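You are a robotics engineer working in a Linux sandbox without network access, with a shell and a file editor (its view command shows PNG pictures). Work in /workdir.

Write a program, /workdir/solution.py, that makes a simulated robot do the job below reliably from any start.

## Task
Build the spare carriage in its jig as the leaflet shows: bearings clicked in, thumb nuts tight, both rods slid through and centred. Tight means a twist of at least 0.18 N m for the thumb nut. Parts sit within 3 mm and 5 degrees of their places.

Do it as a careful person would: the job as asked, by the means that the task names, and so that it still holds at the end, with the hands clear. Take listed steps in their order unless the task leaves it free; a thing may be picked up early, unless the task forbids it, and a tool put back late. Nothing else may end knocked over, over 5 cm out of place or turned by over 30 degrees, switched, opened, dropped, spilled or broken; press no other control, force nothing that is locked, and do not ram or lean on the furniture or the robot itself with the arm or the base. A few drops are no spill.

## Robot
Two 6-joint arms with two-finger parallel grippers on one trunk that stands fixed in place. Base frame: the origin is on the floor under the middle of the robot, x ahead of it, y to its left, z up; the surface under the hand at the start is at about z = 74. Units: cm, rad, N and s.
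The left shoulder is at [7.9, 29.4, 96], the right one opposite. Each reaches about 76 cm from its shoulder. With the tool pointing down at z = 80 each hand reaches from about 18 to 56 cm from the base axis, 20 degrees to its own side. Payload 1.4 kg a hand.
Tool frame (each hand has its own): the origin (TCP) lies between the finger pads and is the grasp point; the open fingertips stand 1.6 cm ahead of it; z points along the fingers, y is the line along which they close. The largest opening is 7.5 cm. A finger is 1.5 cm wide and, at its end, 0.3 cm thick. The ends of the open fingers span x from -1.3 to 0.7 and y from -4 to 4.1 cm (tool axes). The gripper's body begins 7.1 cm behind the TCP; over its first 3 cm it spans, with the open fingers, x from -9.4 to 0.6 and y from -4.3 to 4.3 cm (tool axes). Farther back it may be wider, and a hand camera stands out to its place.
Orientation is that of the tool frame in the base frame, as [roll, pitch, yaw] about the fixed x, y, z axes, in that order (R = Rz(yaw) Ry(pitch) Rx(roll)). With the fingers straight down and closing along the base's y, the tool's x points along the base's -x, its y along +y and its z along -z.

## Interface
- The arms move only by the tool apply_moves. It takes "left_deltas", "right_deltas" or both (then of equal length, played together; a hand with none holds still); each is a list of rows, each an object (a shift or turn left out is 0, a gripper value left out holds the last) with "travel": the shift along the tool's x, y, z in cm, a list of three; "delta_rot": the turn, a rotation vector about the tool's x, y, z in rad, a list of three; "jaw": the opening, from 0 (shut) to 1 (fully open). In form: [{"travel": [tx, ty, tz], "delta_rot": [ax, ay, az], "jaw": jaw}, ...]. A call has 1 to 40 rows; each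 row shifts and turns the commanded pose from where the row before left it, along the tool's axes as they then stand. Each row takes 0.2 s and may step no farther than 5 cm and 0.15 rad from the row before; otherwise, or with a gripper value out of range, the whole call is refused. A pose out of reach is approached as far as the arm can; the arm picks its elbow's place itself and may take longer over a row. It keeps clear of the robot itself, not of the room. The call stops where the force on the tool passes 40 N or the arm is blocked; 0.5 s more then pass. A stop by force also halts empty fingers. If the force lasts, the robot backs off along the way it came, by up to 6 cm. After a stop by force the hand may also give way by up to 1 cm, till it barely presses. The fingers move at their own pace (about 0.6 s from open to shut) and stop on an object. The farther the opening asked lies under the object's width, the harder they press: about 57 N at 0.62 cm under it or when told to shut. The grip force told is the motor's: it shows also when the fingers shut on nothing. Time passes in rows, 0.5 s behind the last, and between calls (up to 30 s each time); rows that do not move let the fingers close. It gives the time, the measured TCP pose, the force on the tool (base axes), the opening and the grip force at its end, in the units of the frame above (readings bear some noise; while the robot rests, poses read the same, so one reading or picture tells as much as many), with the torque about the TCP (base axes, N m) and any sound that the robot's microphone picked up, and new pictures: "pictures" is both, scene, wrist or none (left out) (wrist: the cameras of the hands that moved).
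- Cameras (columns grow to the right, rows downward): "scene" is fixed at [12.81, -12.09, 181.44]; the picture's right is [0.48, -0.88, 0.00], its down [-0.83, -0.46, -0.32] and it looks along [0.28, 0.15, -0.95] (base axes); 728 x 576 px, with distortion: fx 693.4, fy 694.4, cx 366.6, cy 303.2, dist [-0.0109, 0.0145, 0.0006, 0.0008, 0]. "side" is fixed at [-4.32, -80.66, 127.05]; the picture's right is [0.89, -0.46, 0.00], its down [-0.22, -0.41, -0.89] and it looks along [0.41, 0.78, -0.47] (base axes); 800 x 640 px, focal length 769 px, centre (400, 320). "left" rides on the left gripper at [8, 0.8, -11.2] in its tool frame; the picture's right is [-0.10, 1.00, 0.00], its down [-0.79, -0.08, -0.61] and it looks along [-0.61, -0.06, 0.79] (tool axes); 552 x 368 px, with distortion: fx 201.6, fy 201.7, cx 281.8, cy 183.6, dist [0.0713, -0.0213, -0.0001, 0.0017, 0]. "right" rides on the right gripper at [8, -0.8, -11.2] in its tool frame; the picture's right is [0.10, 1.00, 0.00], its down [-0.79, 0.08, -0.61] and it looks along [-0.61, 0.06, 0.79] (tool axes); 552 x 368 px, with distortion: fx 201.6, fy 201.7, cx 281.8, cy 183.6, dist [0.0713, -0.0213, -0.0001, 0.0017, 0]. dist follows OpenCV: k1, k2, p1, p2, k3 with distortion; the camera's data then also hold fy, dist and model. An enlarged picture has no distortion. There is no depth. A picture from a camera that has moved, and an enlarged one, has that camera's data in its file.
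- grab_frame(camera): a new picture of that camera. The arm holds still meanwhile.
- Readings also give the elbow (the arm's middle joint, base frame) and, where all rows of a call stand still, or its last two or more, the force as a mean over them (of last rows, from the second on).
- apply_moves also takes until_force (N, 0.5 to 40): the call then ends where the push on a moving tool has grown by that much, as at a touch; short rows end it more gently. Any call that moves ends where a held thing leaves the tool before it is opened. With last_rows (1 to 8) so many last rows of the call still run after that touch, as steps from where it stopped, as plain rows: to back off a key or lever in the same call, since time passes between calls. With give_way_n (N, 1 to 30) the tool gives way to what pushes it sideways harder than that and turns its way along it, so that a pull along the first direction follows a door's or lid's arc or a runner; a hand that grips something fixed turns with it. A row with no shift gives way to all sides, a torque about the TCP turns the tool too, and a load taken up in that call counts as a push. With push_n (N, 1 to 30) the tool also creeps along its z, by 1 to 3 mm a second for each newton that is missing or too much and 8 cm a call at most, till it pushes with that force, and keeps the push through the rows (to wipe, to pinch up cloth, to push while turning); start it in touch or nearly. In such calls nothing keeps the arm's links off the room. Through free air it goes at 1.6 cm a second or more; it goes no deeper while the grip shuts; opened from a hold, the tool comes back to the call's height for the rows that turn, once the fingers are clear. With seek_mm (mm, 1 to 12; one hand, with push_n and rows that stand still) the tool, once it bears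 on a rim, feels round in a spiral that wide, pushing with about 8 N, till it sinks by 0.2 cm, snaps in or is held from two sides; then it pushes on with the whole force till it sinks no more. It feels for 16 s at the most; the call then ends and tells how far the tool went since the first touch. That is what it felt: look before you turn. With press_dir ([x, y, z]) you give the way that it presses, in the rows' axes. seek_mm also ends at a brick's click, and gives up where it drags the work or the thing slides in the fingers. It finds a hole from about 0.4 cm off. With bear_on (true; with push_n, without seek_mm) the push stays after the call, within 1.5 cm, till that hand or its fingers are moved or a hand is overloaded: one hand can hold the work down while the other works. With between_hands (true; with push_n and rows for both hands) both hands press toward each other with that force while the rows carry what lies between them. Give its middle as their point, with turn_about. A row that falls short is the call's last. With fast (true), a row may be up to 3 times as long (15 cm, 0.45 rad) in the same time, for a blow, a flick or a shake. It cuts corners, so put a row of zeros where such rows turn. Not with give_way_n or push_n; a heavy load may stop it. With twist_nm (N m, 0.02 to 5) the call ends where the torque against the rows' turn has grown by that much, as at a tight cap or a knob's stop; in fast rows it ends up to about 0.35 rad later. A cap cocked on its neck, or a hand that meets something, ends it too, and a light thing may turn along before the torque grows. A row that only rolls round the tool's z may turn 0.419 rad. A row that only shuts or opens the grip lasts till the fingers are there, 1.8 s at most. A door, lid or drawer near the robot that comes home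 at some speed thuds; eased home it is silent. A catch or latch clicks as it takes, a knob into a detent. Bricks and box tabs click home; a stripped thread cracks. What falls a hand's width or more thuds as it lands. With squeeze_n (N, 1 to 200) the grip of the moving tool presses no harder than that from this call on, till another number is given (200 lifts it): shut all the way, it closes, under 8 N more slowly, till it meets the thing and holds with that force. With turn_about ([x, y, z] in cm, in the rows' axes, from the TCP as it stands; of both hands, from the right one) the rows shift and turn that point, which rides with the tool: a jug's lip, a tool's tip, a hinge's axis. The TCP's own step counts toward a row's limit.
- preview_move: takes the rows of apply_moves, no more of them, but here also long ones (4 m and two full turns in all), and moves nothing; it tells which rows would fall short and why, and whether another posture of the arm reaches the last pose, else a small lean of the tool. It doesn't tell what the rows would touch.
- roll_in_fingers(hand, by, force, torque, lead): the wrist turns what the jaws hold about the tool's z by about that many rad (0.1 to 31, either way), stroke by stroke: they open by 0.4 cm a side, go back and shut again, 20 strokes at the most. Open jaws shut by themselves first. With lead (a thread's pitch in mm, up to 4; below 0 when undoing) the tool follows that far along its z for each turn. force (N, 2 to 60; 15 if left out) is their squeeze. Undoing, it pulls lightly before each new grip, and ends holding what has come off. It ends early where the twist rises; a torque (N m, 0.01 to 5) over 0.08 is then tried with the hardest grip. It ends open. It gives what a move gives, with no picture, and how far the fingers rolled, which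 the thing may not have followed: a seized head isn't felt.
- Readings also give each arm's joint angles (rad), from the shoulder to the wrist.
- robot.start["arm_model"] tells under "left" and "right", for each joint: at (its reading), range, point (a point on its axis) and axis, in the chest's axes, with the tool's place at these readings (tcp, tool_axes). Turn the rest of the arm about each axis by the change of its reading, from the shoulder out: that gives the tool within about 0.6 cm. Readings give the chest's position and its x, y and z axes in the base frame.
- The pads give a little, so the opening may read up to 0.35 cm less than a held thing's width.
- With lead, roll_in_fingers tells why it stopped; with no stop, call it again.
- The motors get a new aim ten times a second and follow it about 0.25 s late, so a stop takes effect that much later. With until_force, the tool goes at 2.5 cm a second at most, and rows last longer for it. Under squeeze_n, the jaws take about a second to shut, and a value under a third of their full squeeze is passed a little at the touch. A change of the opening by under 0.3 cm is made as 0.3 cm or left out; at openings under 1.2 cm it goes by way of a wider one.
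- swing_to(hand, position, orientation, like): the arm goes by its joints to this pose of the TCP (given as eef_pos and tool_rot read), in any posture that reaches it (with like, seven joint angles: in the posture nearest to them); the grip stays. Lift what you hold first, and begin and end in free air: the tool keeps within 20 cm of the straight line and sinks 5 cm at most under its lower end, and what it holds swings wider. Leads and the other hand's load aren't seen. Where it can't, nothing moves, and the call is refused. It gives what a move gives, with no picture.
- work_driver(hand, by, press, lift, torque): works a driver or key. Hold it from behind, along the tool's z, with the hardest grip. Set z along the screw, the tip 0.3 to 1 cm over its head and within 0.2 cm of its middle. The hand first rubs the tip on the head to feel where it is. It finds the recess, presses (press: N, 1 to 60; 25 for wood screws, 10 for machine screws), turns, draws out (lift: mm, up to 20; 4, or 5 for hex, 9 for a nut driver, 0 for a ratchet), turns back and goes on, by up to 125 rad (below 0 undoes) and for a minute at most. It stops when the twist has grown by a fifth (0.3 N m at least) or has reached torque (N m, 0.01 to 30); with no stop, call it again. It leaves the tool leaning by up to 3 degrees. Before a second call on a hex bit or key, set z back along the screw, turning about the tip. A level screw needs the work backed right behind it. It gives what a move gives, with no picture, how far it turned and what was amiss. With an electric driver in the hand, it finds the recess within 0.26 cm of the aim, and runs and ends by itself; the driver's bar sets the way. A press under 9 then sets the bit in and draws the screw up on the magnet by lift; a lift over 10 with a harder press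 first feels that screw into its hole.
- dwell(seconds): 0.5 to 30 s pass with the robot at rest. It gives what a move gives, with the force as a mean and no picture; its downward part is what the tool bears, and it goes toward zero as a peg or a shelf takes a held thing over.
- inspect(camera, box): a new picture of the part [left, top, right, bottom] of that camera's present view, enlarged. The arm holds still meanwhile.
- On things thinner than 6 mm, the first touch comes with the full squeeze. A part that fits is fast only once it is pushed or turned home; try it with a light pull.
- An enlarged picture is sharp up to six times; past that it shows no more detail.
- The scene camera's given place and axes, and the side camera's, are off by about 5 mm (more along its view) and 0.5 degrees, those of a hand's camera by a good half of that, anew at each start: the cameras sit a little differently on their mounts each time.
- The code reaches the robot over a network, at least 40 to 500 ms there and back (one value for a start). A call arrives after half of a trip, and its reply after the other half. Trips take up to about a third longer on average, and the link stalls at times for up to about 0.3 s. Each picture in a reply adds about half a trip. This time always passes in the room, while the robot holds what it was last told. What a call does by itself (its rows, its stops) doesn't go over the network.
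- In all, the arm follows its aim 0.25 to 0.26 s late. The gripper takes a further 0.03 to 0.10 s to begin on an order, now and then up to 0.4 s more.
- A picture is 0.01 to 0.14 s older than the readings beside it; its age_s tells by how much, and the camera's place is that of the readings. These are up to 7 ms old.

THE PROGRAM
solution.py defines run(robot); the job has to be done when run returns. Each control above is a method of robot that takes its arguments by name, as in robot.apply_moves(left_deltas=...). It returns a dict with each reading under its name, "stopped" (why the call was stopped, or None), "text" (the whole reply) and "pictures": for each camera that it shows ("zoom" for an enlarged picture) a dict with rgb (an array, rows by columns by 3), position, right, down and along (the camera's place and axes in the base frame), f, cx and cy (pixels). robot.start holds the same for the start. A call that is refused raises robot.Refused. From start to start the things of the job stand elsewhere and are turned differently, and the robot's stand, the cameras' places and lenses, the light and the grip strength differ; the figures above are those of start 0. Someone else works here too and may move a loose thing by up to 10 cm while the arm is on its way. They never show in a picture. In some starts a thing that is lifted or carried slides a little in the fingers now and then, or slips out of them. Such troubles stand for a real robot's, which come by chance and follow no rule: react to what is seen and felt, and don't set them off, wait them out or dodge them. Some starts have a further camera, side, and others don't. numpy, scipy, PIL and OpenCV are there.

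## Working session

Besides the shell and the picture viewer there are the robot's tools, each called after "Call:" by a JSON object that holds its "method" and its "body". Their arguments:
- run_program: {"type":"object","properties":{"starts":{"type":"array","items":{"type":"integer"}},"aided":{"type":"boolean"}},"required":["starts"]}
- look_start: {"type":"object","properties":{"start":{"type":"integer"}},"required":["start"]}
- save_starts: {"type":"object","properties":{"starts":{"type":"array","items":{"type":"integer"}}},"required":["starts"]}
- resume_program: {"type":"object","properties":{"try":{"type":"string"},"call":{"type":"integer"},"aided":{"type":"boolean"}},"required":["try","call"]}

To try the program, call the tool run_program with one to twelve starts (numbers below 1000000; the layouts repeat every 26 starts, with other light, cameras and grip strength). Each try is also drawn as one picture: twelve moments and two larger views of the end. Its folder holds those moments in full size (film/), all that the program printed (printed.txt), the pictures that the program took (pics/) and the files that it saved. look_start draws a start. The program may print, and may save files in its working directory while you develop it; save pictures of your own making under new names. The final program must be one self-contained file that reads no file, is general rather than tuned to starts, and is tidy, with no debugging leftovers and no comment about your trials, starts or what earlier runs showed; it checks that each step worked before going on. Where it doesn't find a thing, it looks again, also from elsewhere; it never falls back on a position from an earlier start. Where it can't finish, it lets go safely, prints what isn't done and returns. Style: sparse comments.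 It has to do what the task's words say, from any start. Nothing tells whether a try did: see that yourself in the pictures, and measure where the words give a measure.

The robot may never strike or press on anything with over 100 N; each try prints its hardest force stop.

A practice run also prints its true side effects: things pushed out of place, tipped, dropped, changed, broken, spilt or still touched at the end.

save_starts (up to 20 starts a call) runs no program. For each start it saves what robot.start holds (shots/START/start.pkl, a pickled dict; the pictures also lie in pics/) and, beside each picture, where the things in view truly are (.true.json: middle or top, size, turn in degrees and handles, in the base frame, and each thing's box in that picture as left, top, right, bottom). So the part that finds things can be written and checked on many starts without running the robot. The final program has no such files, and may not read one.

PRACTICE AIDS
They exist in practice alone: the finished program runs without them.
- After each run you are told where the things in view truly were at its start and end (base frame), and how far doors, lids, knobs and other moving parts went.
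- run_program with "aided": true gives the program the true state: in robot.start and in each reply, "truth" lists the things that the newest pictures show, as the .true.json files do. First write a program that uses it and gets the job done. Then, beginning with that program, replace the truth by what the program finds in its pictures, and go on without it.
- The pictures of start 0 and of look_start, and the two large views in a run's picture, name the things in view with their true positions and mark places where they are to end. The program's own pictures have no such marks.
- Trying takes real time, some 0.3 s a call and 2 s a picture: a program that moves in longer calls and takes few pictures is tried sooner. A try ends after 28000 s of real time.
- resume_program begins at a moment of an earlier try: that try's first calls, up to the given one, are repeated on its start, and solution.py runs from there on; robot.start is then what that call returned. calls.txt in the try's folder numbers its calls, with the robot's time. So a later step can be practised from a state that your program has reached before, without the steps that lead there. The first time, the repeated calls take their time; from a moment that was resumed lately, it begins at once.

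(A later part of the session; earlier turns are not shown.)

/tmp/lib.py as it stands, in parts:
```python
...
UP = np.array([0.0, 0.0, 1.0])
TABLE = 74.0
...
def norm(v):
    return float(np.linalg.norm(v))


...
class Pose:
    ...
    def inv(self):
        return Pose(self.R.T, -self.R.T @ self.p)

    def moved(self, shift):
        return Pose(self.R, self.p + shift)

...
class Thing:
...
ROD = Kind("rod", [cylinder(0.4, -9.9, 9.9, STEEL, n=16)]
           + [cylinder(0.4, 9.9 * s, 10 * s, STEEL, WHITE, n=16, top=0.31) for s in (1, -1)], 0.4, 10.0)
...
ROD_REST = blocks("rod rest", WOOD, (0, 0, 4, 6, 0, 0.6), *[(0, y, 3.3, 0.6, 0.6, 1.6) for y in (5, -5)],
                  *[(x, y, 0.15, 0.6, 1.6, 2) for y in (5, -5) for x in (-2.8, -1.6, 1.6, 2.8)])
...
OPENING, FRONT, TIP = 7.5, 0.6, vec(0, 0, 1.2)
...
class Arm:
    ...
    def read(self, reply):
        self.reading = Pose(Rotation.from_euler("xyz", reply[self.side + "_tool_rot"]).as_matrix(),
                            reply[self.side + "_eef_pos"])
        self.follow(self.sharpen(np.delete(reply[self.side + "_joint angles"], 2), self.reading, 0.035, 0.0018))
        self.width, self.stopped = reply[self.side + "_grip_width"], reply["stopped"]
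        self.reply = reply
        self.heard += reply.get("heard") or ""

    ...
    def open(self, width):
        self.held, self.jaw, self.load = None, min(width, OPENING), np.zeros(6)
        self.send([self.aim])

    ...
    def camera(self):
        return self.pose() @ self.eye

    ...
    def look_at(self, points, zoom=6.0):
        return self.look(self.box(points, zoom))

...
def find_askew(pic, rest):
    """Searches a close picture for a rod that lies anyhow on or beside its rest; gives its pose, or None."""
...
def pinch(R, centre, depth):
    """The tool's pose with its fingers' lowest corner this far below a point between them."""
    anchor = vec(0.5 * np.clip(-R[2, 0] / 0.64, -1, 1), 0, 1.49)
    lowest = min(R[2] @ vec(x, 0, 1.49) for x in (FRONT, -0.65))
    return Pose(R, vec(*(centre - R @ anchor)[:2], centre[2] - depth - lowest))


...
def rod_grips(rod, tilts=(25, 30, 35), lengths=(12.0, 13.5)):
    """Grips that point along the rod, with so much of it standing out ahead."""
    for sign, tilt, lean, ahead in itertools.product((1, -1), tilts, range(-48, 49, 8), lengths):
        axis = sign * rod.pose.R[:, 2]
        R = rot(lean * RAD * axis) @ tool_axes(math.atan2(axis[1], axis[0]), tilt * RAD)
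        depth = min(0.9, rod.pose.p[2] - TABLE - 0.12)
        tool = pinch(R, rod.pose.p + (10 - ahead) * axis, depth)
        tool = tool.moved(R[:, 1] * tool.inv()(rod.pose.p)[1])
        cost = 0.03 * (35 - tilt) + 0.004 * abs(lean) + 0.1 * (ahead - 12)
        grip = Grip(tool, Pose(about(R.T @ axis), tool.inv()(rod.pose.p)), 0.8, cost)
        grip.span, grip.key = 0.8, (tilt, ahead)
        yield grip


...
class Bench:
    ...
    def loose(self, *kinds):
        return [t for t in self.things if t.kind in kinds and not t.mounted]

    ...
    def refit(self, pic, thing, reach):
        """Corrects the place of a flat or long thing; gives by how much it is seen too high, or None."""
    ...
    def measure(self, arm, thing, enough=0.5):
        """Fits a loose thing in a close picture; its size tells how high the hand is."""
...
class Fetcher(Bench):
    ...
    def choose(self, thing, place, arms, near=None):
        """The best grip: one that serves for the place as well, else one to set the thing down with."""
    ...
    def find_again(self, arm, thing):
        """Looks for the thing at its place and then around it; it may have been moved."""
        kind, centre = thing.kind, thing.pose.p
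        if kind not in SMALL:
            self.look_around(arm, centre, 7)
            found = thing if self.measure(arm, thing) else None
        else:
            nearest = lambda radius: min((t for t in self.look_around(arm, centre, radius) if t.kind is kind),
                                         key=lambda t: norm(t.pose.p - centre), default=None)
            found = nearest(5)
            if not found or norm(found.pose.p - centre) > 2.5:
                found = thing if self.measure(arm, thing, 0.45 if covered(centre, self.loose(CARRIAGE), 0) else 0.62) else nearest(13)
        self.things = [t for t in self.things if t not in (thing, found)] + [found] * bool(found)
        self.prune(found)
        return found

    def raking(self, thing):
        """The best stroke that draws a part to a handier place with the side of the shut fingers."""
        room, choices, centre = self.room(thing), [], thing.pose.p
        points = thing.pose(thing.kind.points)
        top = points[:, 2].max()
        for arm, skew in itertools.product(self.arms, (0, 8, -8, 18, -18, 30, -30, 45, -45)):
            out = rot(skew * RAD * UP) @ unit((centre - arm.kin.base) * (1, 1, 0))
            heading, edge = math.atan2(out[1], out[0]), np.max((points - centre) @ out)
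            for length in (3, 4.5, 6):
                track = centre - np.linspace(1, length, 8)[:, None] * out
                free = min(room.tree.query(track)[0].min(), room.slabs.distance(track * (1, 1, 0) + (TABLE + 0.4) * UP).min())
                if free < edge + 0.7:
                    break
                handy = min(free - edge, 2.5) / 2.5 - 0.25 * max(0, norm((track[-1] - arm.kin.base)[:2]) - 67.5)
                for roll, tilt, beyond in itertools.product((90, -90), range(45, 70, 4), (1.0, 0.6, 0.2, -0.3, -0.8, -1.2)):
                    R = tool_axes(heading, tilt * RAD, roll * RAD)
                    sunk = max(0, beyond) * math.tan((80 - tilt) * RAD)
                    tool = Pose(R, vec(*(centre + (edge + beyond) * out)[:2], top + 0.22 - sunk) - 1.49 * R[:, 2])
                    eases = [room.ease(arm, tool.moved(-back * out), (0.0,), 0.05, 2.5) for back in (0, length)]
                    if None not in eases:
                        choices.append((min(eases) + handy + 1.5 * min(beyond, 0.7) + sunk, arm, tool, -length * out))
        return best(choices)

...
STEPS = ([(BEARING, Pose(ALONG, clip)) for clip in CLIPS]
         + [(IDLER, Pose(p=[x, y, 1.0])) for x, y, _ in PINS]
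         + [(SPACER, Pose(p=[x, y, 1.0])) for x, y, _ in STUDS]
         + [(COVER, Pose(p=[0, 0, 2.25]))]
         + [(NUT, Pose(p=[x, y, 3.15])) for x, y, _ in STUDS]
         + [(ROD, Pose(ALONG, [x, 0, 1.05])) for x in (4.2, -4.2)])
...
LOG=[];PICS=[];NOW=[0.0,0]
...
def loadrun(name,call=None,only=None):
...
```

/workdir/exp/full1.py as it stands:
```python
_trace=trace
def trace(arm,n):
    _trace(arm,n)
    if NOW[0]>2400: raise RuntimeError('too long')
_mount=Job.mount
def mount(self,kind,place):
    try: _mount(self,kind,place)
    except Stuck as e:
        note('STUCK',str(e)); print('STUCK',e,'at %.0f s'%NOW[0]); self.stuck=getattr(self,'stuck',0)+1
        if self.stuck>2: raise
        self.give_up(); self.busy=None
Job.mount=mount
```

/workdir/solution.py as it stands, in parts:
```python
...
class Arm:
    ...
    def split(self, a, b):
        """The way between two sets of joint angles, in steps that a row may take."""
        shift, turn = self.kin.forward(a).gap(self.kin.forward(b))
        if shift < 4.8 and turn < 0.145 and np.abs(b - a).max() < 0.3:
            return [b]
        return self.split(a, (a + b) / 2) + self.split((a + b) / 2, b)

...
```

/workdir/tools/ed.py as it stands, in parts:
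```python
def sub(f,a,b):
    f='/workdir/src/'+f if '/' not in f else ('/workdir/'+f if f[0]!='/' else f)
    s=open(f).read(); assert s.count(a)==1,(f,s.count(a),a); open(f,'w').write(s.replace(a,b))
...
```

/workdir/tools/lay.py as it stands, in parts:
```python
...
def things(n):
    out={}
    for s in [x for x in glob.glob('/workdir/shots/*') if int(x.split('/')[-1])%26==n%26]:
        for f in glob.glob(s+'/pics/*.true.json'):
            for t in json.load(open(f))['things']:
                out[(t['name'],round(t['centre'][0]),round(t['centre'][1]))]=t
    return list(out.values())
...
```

View /tmp/o.png

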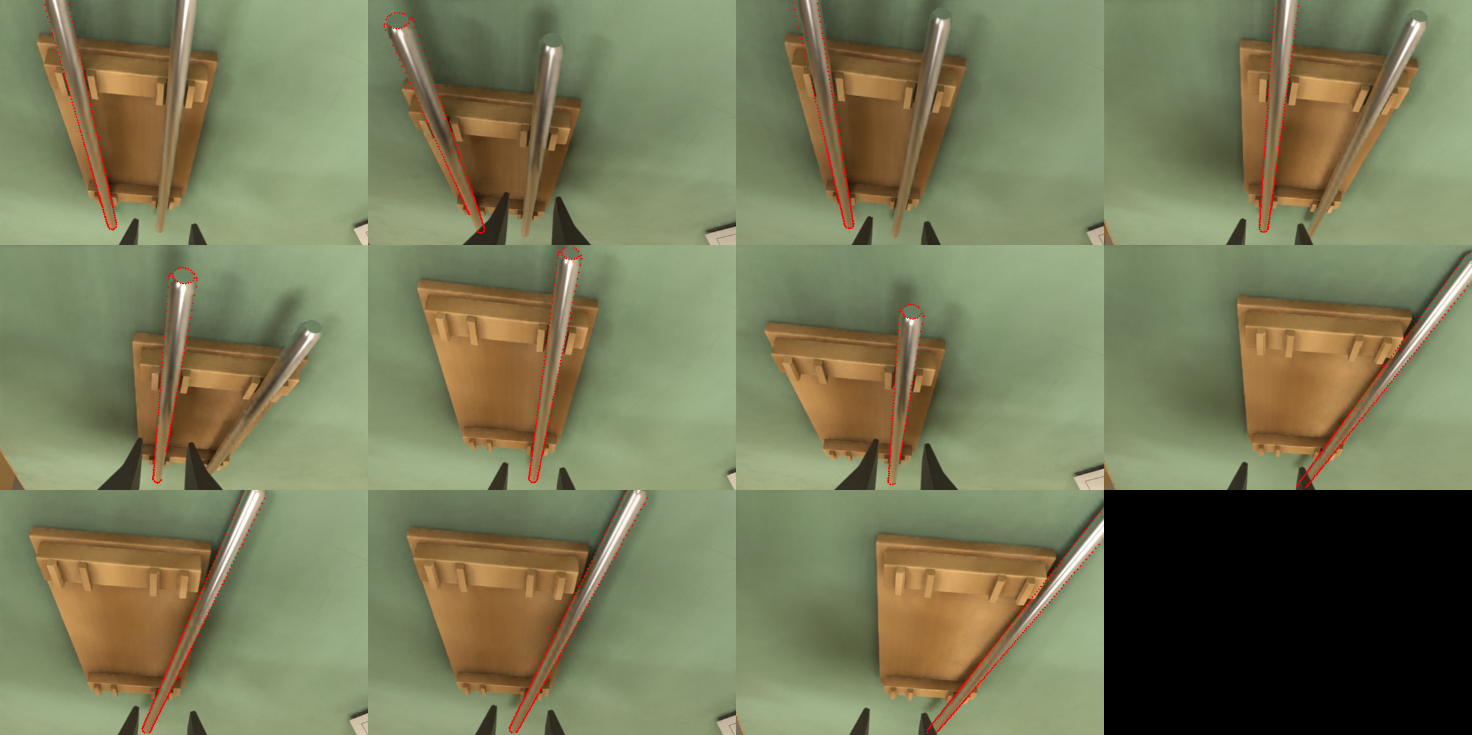

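```bash
cd /workdir && python3 - <<'P'
import sys; sys.path.insert(0,'tools')
from ed import *
sub('src/h_fetch.py','''            found = thing if self.measure(arm, thing) else None
        else:''','''            found = thing if self.measure(arm, thing) else self.stray_rod(arm, thing) if kind is ROD else None
        else:''')
sub('src/h_fetch.py','''    def raking(self, thing):''','''    def stray_rod(self, arm, missed):
        """A rod that lies askew on or beside its rest, if the one that is missed was near there."""
        rest = self.loose(ROD_REST)[0]
        if norm(missed.pose.p - rest.pose.p) > 9:
            return None
        pic = arm.look_at(np.vstack([missed.pose(1.2 * ROD.points), rest.pose(1.4 * ROD_REST.points)]))
        high = self.refit(pic, rest, 1.5)
        arm.trim = arm.trim.moved(-(high or 0) * UP)
        pic.pose = arm.camera()
        pose = high is not None and find_askew(pic, rest.pose)
        if not pose:
            return None
        self.things = [t for t in self.things if t not in self.loose(ROD) or norm(pose.inv()(t.pose.p)[:2]) > 1]
        return Thing(ROD, pose, 2)

    def raking(self, thing):''')
sub('src/f_plan.py','''        depth = min(0.9, rod.pose.p[2] - TABLE - 0.12)
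        tool = pinch(R, rod.pose.p + (10 - ahead) * axis, depth)
''','''        spot = rod.pose.p + (10 - ahead) * axis
        height = spot[2] - TABLE
        tool = pinch(R, spot, min(0.9, height - (0.78 if height > 0.95 else 0.12)))
''')
P
./mk.sh exp/full1.py && cat tools/load.py | head -40; cat > /tmp/s8.py <<'P'
exec(open('/tmp/lib.py').read())
import time,sys; sys.path.insert(0,'/workdir/tools'); from pics import readlog
np.set_printoptions(precision=2,suppress=True,linewidth=200)
idx=[214,216,230,232]
job,pics,L=loadrun('032_start11440',783,only=idx)
rest=job.loose(ROD_REST)[0]
job.things=[t for t in job.things if t.kind is not ROD]
for i in idx:
    pic=pics[i]; high=job.refit(pic,rest,1.5); p0=pic.pose; pic.pose=p0.moved(-high*UP)
    rod=Thing(ROD,find_askew(pic,rest.pose),2); job.things.append(rod); pic.pose=p0
    t=time.time(); plan=job.choose(rod,job.jig@STEPS[-1][1],job.arms); print(LOG[-1] if plan else None,round(time.time()-t,1))
    if plan: print('  hold',plan[2].hold.p,plan[2].hold.R[:,2],'tool',rest.pose.inv()(plan[2].tool(TIP)))
    for j in idx:
        save=rest.pose,rod.pose
        print('  ',i,j,job.refit(pics[j],rod,1.5),LOG[-1]); rest.pose,rod.pose=save
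    job.things.remove(rod)
P
time python3 /tmp/s8.py
```

```text
def mkpic(e,pose=None):
    R,p=e['pose'] if pose is None else (pose.R,pose.p)
    return Picture(dict(f=e['f'],cx=e['c'][0],cy=e['c'][1],rgb=e['rgb'],right=R[:,0],down=R[:,1],along=R[:,2],position=p))
def load10(n):
    L=pickle.load(open(f'/workdir/runs/010_start{n}/log.pkl','rb')); jig=Pose(*L[-1]['jig']); out=[]
    for side in('left','right'):
        a=Arm.__new__(Arm); a.kin=Kinematics(side,vec(6,30 if side=='left' else -30,96)); a.side=side
        a.errors=[e for e in L if e['tag']=='cal' and e['side']==side][-1]['errors']
        for e in L:
            if e.get('side')==side and 'rgb' in e:
                pic=mkpic(e,a.model(e['q'],a.errors)@Pose(*e['eye'])); pic.tint=vec(-.16,-.2); pic.tag=e['tag']; pic.side=side; pic.hand=(finger_solids(e['width']),Pose(*e['eye']).inv()); out.append(pic)
    return jig,out
def loadrun(name,call=None,only=None):
    import glob
    d=glob.glob('/workdir/runs/'+name+'*')[0]
    import sys; sys.path.insert(0,'/workdir/tools'); from pics import readlog
    L=readlog(d); pics=[]
    for i,e in enumerate(L['pics']):
        if only is not None and i not in only: pics.append(None); continue
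        pic=mkpic(e); pic.tint=e['tint']; pic.links=e['links']; pic.side=e['side']; pic.eye=Pose(*e['eye']); pic.hand=(finger_solids(e['width']),pic.eye.inv()); pic.e=e; pic.n=i; pics.append(pic)
    PICS[:]=[dict(fits=[]) for _ in pics]
    S=pickle.load(open(d+'/states.pkl','rb'))
    job,extra=restore(None,S[call or min(S)])
    return job,pics,L
     0 c0 plan rod [ 40.48 -32.94  75.68] [-0.07  0.99 -0.13] right margin 1.00 merit 2.24 z [-0.03  0.42 -0.91] y [-1.   -0.07  0.  ] 0.2
  hold [-1.69  0.    1.85] [-0.84 -0.    0.54] tool [ 2.73 -1.66  1.56]
   214 214 0.056353051713401214      0 c0 refit rod [0.87] 367 own 0.89 194 [ 0.01 -0.03  0.06  0.2   0.08  0.08]
   214 216 0.09871681773141461      0 c0 refit rod [0.77 0.76 0.76 0.76 0.29 0.32] 421 own 0.82 218 [ 0.05  0.14  0.1  -0.04  0.39  0.01]
   214 230 0.026698341753117916      0 c0 refit rod [0.76 0.76 0.76 0.75 0.63 0.31] 419 own 0.75 221 [ 0.03  0.11  0.03  0.04  0.35 -0.03]
   214 232 0.002106370395623003      0 c0 refit rod [0.89] 397 own 0.92 217 [0.03 0.04 0.   0.33 0.07 0.1 ]
     0 c0 plan rod [ 40.66 -33.46  75.66] [-0.07  0.99 -0.13] right margin 1.00 merit 2.24 z [ 0.04 -0.57 -0.82] y [1.   0.07 0.  ] 0.2
  hold [-1.63  0.    1.98] [-0.89 -0.    0.46] tool [3.52 1.24 1.36]
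   216 214 -0.024174427450105895      0 c0 refit rod [0.86] 351 own 0.92 179 [ 0.02 -0.16 -0.02  0.06  0.13 -0.14]
   216 216 -0.016509268900421148      0 c0 refit rod [0.85] 402 own 0.87 204 [ 0.01 -0.02 -0.02  0.01  0.28 -0.02]
   216 230 -0.0658898015537801      0 c0 refit rod [0.84] 408 own 0.80 209 [ 0.   -0.03 -0.07  0.09  0.17 -0.01]
   216 232 -0.07607435015411568      0 c0 refit rod [0.9] 373 own 0.95 196 [ 0.04 -0.09 -0.08  0.23  0.17 -0.13]
     0 c0 plan rod [ 40.66 -33.55  75.65] [-0.07  0.99 -0.13] right margin 1.00 merit 2.24 z [ 0.04 -0.57 -0.82] y [1.   0.07 0.  ] 0.2
  hold [-1.63  0.    1.98] [-0.89  0.    0.46] tool [3.5  1.15 1.36]
   230 214 -0.011776417355378044      0 c0 refit rod [0.87] 353 own 0.92 180 [ 0.02 -0.15 -0.01  0.09  0.09 -0.1 ]
   230 216 -0.009139486707468336      0 c0 refit rod [0.84] 404 own 0.85 205 [ 0.01 -0.01 -0.01  0.04  0.28 -0.  ]
   230 230 -0.06099417259424911      0 c0 refit rod [0.84] 405 own 0.81 210 [ 0.01 -0.02 -0.06  0.1   0.16  0.  ]
   230 232 -0.06290802211911739      0 c0 refit rod [0.9] 376 own 0.95 196 [ 0.04 -0.07 -0.06  0.22  0.12 -0.11]
     0 c0 plan rod [ 40.36 -31.97  75.63] [-0.07  0.99 -0.13] right margin 1.00 merit 2.27 z [-0.03  0.42 -0.91] y [-1.   -0.07  0.  ] 0.2
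  hold [-2.96  0.    2.65] [-0.84  0.    0.53] tool [ 2.51 -2.27  1.69]
   232 214 0.19047269970702985      0 c0 refit rod [0.85] 406 own 0.84 223 [-0.11  0.27  0.19 -0.31  0.04 -0.1 ]
   232 216 0.18118473158597226      0 c0 refit rod [0.7  0.7  0.66 0.7  0.62 0.34] 431 own 0.79 231 [ 0.06  0.08  0.18 -0.19  0.32  0.03]
   232 230 0.10637913695070722      0 c0 refit rod [0.67 0.67 0.67 0.66 0.33 0.31] 430 own 0.73 234 [ 0.04  0.05  0.11 -0.05  0.29 -0.  ]
   232 232 0.05572263050075321      0 c0 refit rod [0.86] 419 own 0.90 234 [ 0.02 -0.06  0.06  0.19  0.06  0.09]
real	0m8.015s
user	0m8.823s
sys	0m0.116s
```

```bash
cd /workdir && cp -r src src_v33 && cat tools/mock.py && cat > tools/strip.py <<'P'
import glob,re
text=''.join(open(f).read() for f in sorted(glob.glob('/workdir/src/*.py')))
lines=[l for l in text.split('\n') if not l.rstrip().endswith('#DBG')]
head='"""Builds the spare carriage in its jig: bearings, idlers, spacers, cover, thumb nuts and rods."""\n\n'
out=head+'\n'.join(lines).rstrip()+'\n'
compile(out,'solution.py','exec')
open('/workdir/final.py','w').write(out)
P
python3 tools/strip.py && grep -n -E "\b(note|snap|keep|trace|checkpoint|print)\(|DBG|\.info\b" final.py; python3 -m pyflakes final.py 2>&1 | head; wc final.py; grep -n "#" final.py
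```

```text
"""mock.py RUN [call] [steps]: runs the job's logic from a saved state on an ideal robot, without vision"""
exec(open('/tmp/lib.py').read())
import sys,inspect as _i
class Fake:
    def __init__(s,job): s.job=job; s.t=0; s.real={a.side:a.q.copy() for a in job.arms}; s.q={a.side:a.aim.copy() for a in job.arms}; s.w={a.side:a.width for a in job.arms}; s.calls=0; s.pics=0; s.stop={a.side:0 for a in job.arms}
    Refused=Exception
    def reply(s,**k):
        r=dict(stopped=None,text='time',time=s.t,**k); s.calls+=1; NOW[1]+=1; s.t+=1
        for a in s.job.arms:
            q=s.real[a.side]; T=a.kin.forward(q)
            r.update({a.side+'_eef_pos':T.p,a.side+'_tool_rot':Rotation.from_matrix(T.R).as_euler('xyz'),a.side+'_joint angles':np.insert(q,2,0),a.side+'_grip_width':s.w[a.side],a.side+'_grasp_force':0,a.side+'_ft_force':[0,0,0],a.side+'_moment':[0,0,.5]})
            if norm(a.load)>.15: r['heard']='snap'
        return r
    def apply_moves(s,**k):
        for a in s.job.arms:
            rows=k.get(a.side+'_deltas')
            if rows:
                assert len(rows)<=40; T=a.kin.forward(s.q[a.side])
                for r in rows:
                    assert norm(r['travel'])<=5 and norm(r['delta_rot'])<=.15; T=T@Pose(rot(r['delta_rot']),r['travel']); s.t+=.2
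                    q,reach=a.kin.inverse(T)
                    if reach<0 or (q<LIMITS[:,0]).any() or (q>LIMITS[:,1]).any(): note('!! OUT OF RANGE',q,reach)
                    if not a.load.any() or r is rows[-1]: s.real[a.side]=np.clip(s.real[a.side],q-a.load-DRAG,q-a.load+DRAG)
                s.q[a.side]=q; s.w[a.side]=max(rows[-1]['jaw']*7.5,s.stop[a.side]); s.stop[a.side]*=rows[-1]['jaw']==0
        return s.reply()
    def swing_to(s,**k):
        a=getattr(s.job,k['hand']); s.q[a.side]=a.aim.copy(); a.way=a.way*0; a.load=a.load*0; return s.reply()
    def dwell(s,**k): return s.reply()
class FakePic(Picture):
    def __init__(s,arm,box):
        s.w,s.h=552,372; s.f=arm.lens['f']*552/(box[2]-box[0]); s.c=vec(276,186); s.pose=arm.camera(); s.hand=([],Pose()); s.n=0; s.links=arm.links()
def look(arm,box): arm.robot.pics+=1; NOW[1]+=1; return FakePic(arm,box)
Arm.look=look
class Fit:
    def __init__(s,pics,solids,pose,firm,*a,**k): s.pose,s.support,s.count,s.information,s.outlines=pose,.9,500,firm,[]
slide=lambda pic,solids,pose,*a,**k:pose
snap=lambda *a:None
rod_end=lambda *a:(0.,50.)
rod_tip=lambda *a:np.zeros(3)
checkpoint=lambda job,tag,**k:note('CHECKPOINT',tag)
class PartFinder:
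    def __init__(s,pic,things,*a): s.things=things
    def shows(s,p): return False
    def parts(s):
        out=[Thing(t.kind,t.pose,t.merit) for t in s.things if t.kind in SMALL and not t.mounted]
        for t in out: t.info=[0]; t.fit=None
        return out
_shut=Arm.shut
def shut(arm,force):
    f=_i.stack()[1].frame.f_locals; arm.robot.stop[arm.side]=f['grip'].width-.05 if 'grip' in f else 2.55; _shut(arm,force)
Arm.shut=shut
_turn=Job.turn
Job.turn=lambda *a,**k:_turn(*a,**k) or True
if __name__=='__main__':
    job,pics,L=loadrun(sys.argv[1],int(sys.argv[2]) if len(sys.argv)>2 else None,())
    if len(sys.argv)>3: STEPS=[STEPS[i] for i in eval(sys.argv[3])]
    robot=Fake(job)
    for a in job.arms: a.robot=robot; a.heard=''
    t0=time.time()
    try: main(job,{})
    except Exception:
        import traceback; note(traceback.format_exc())
    open('/tmp/mock.txt','w').write('\n'.join(LOG)); print('\n'.join(l[:200] for l in LOG if any(k in l for k in('!!','plan','Traceback','stage','strokes','click','shift','rake','NOT','SETB','CHECKPOINT end')))); print(LOG[-1]); print('calls',robot.calls,'pics',robot.pics,'t',robot.t,'cpu',time.time()-t0)
355:    def keep(self, mask):
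439:    o.keep(np.linspace(0, len(o.points) - 1, min(len(o.points), 220)).astype(int))
1104:        sides.keep(np.abs(end * sides.points[:, 2] - 10) < span - 0.01)
1108:        rim.keep(end * rim.points[:, 2] > 9.85)
2512:            print("A bearing was heard to leave its clip; it has been pressed down again, but did not click.")
2730:        print(f"Stopped: {trouble}. Not in place: {lacking or 'nothing'}.")
python3.13: No module named pyflakes
  2732  17500 136693 final.py
14:# ---------------------------------------------------------------- geometry
104:# ---------------------------------------------------------------- arm kinematics
168:# ---------------------------------------------------------------- pictures and model fitting
473:# ---------------------------------------------------------------- the things
475:# Carriage axes: origin in the middle of the base plate's top, the rods along y.
560:RESTS = {COVER: 1.65, ROD: 2.0}      # heights at which these lie on their rests
564:# Gripper in tool axes. A finger's sections: z, x of its back, y of its inner and its outer face.
579:# ---------------------------------------------------------------- one arm
581:GAINS = vec(80, 80, 80, 10, 10, 10)                       # N m per rad
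582:DRAG = vec(0.005, 0.028, 0.018, 0.023, 0.017, 0.014)      # how far friction holds a joint back
583:SLACK = vec(3.0, 2.2, 0.4, 0.9, 3.3, 2.1) / 1000          # play between a motor and its link
584:GRAIN = vec(0.6, 0.8, 1.0, 1.2, 1.5, 3.0) / 1000          # smaller steps are not made
585:JITTER = 0.08                                             # cm by which each command comes out differently
586:# What the motors' readings miss (joint offsets, sag under weight, the stand's place): mean and spread.
590:SPARE = 0.55                                              # cm of reach; a straighter elbow misreads forces
877:# ---------------------------------------------------------------- finding things
1297:# ---------------------------------------------------------------- planning
1463:# ---------------------------------------------------------------- moving about and looking
1467:# Poses to look from, for the left arm and mirrored for the right: x, y, z, heading, tilt.
1837:# ---------------------------------------------------------------- fetching things
1839:# How far from its seat a part first meets its guide, and how hard it is held (N).
1842:ROD_SHORT = 6.2      # a rod is let go so far before its seat, and taken anew by its end
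1869:        steep = 0.7 if kind is NUT else 0.5      # a nut held more aslant is seen edge-on, and its depth misjudged
2200:# ---------------------------------------------------------------- building
2202:# The leaflet's steps, in the carriage's axes.
2209:TIGHT = 0.38         # N m as read: the twist asked for, the wrist's friction and a margin
2210:FIRM = 0.22          # N m as read: more than a running nut takes
2211:NUT_JAW = 4.6        # cm between the fingers on their way back round a nut
2212:FEED = vec(-12.6, -11.4, -10.2, -9.2, -8.3, -7.6)      # offsets of a rod on its way to the second bearing
2213:AIMS = ((0.04, 0), (0.14, 0.04), (-0.08, 0.04), (0.08, -0.08), (0.12, 0.14))      # the hand outward and up, try by try
2214:ROD_IN = 6.8         # a rod so far from its seat is surely past the second bearing's mouth
2361:            lift = -0.12      # keeps a loosened bearing down between its clip's ends
```

```bash
cd /workdir && time timeout 200 python3 tools/mock.py 021_start3120 49 2>&1 | tail -8
```

```text
   721 c433 plan rod [ 39.38 -32.93  76.  ] [-0.26  0.97  0.  ] right margin 1.00 merit 2.75 z [ 0.15 -0.55 -0.82] y [0.97 0.26 0.  ]
   786 c471 shift right [ 0.    0.57 -0.82] [0.04 6.19 0.  ]
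   818 c489 plan rod [ 35.12 -34.07  76.  ] [-0.26  0.97  0.  ] right margin 1.00 merit 2.75 z [ 0.15 -0.55 -0.82] y [0.97 0.26 0.  ]
   824 c492 plan rod [ 35.12 -34.07  76.  ] [-0.26  0.97  0.  ] right margin 1.00 merit 2.75 z [ 0.15 -0.55 -0.82] y [0.97 0.26 0.  ]
   889 c529 shift right [ 0.    0.57 -0.82] [0.04 6.2  0.  ]
   919 c547 CHECKPOINT end
   919 c547 travel right [ 26. -48.  98.] rise 0 least 3.09
calls 391 pics 157 t 925.4000000000441 cpu 28.365258932113647
real	0m28.921s
user	0m43.039s
sys	0m1.949s
```

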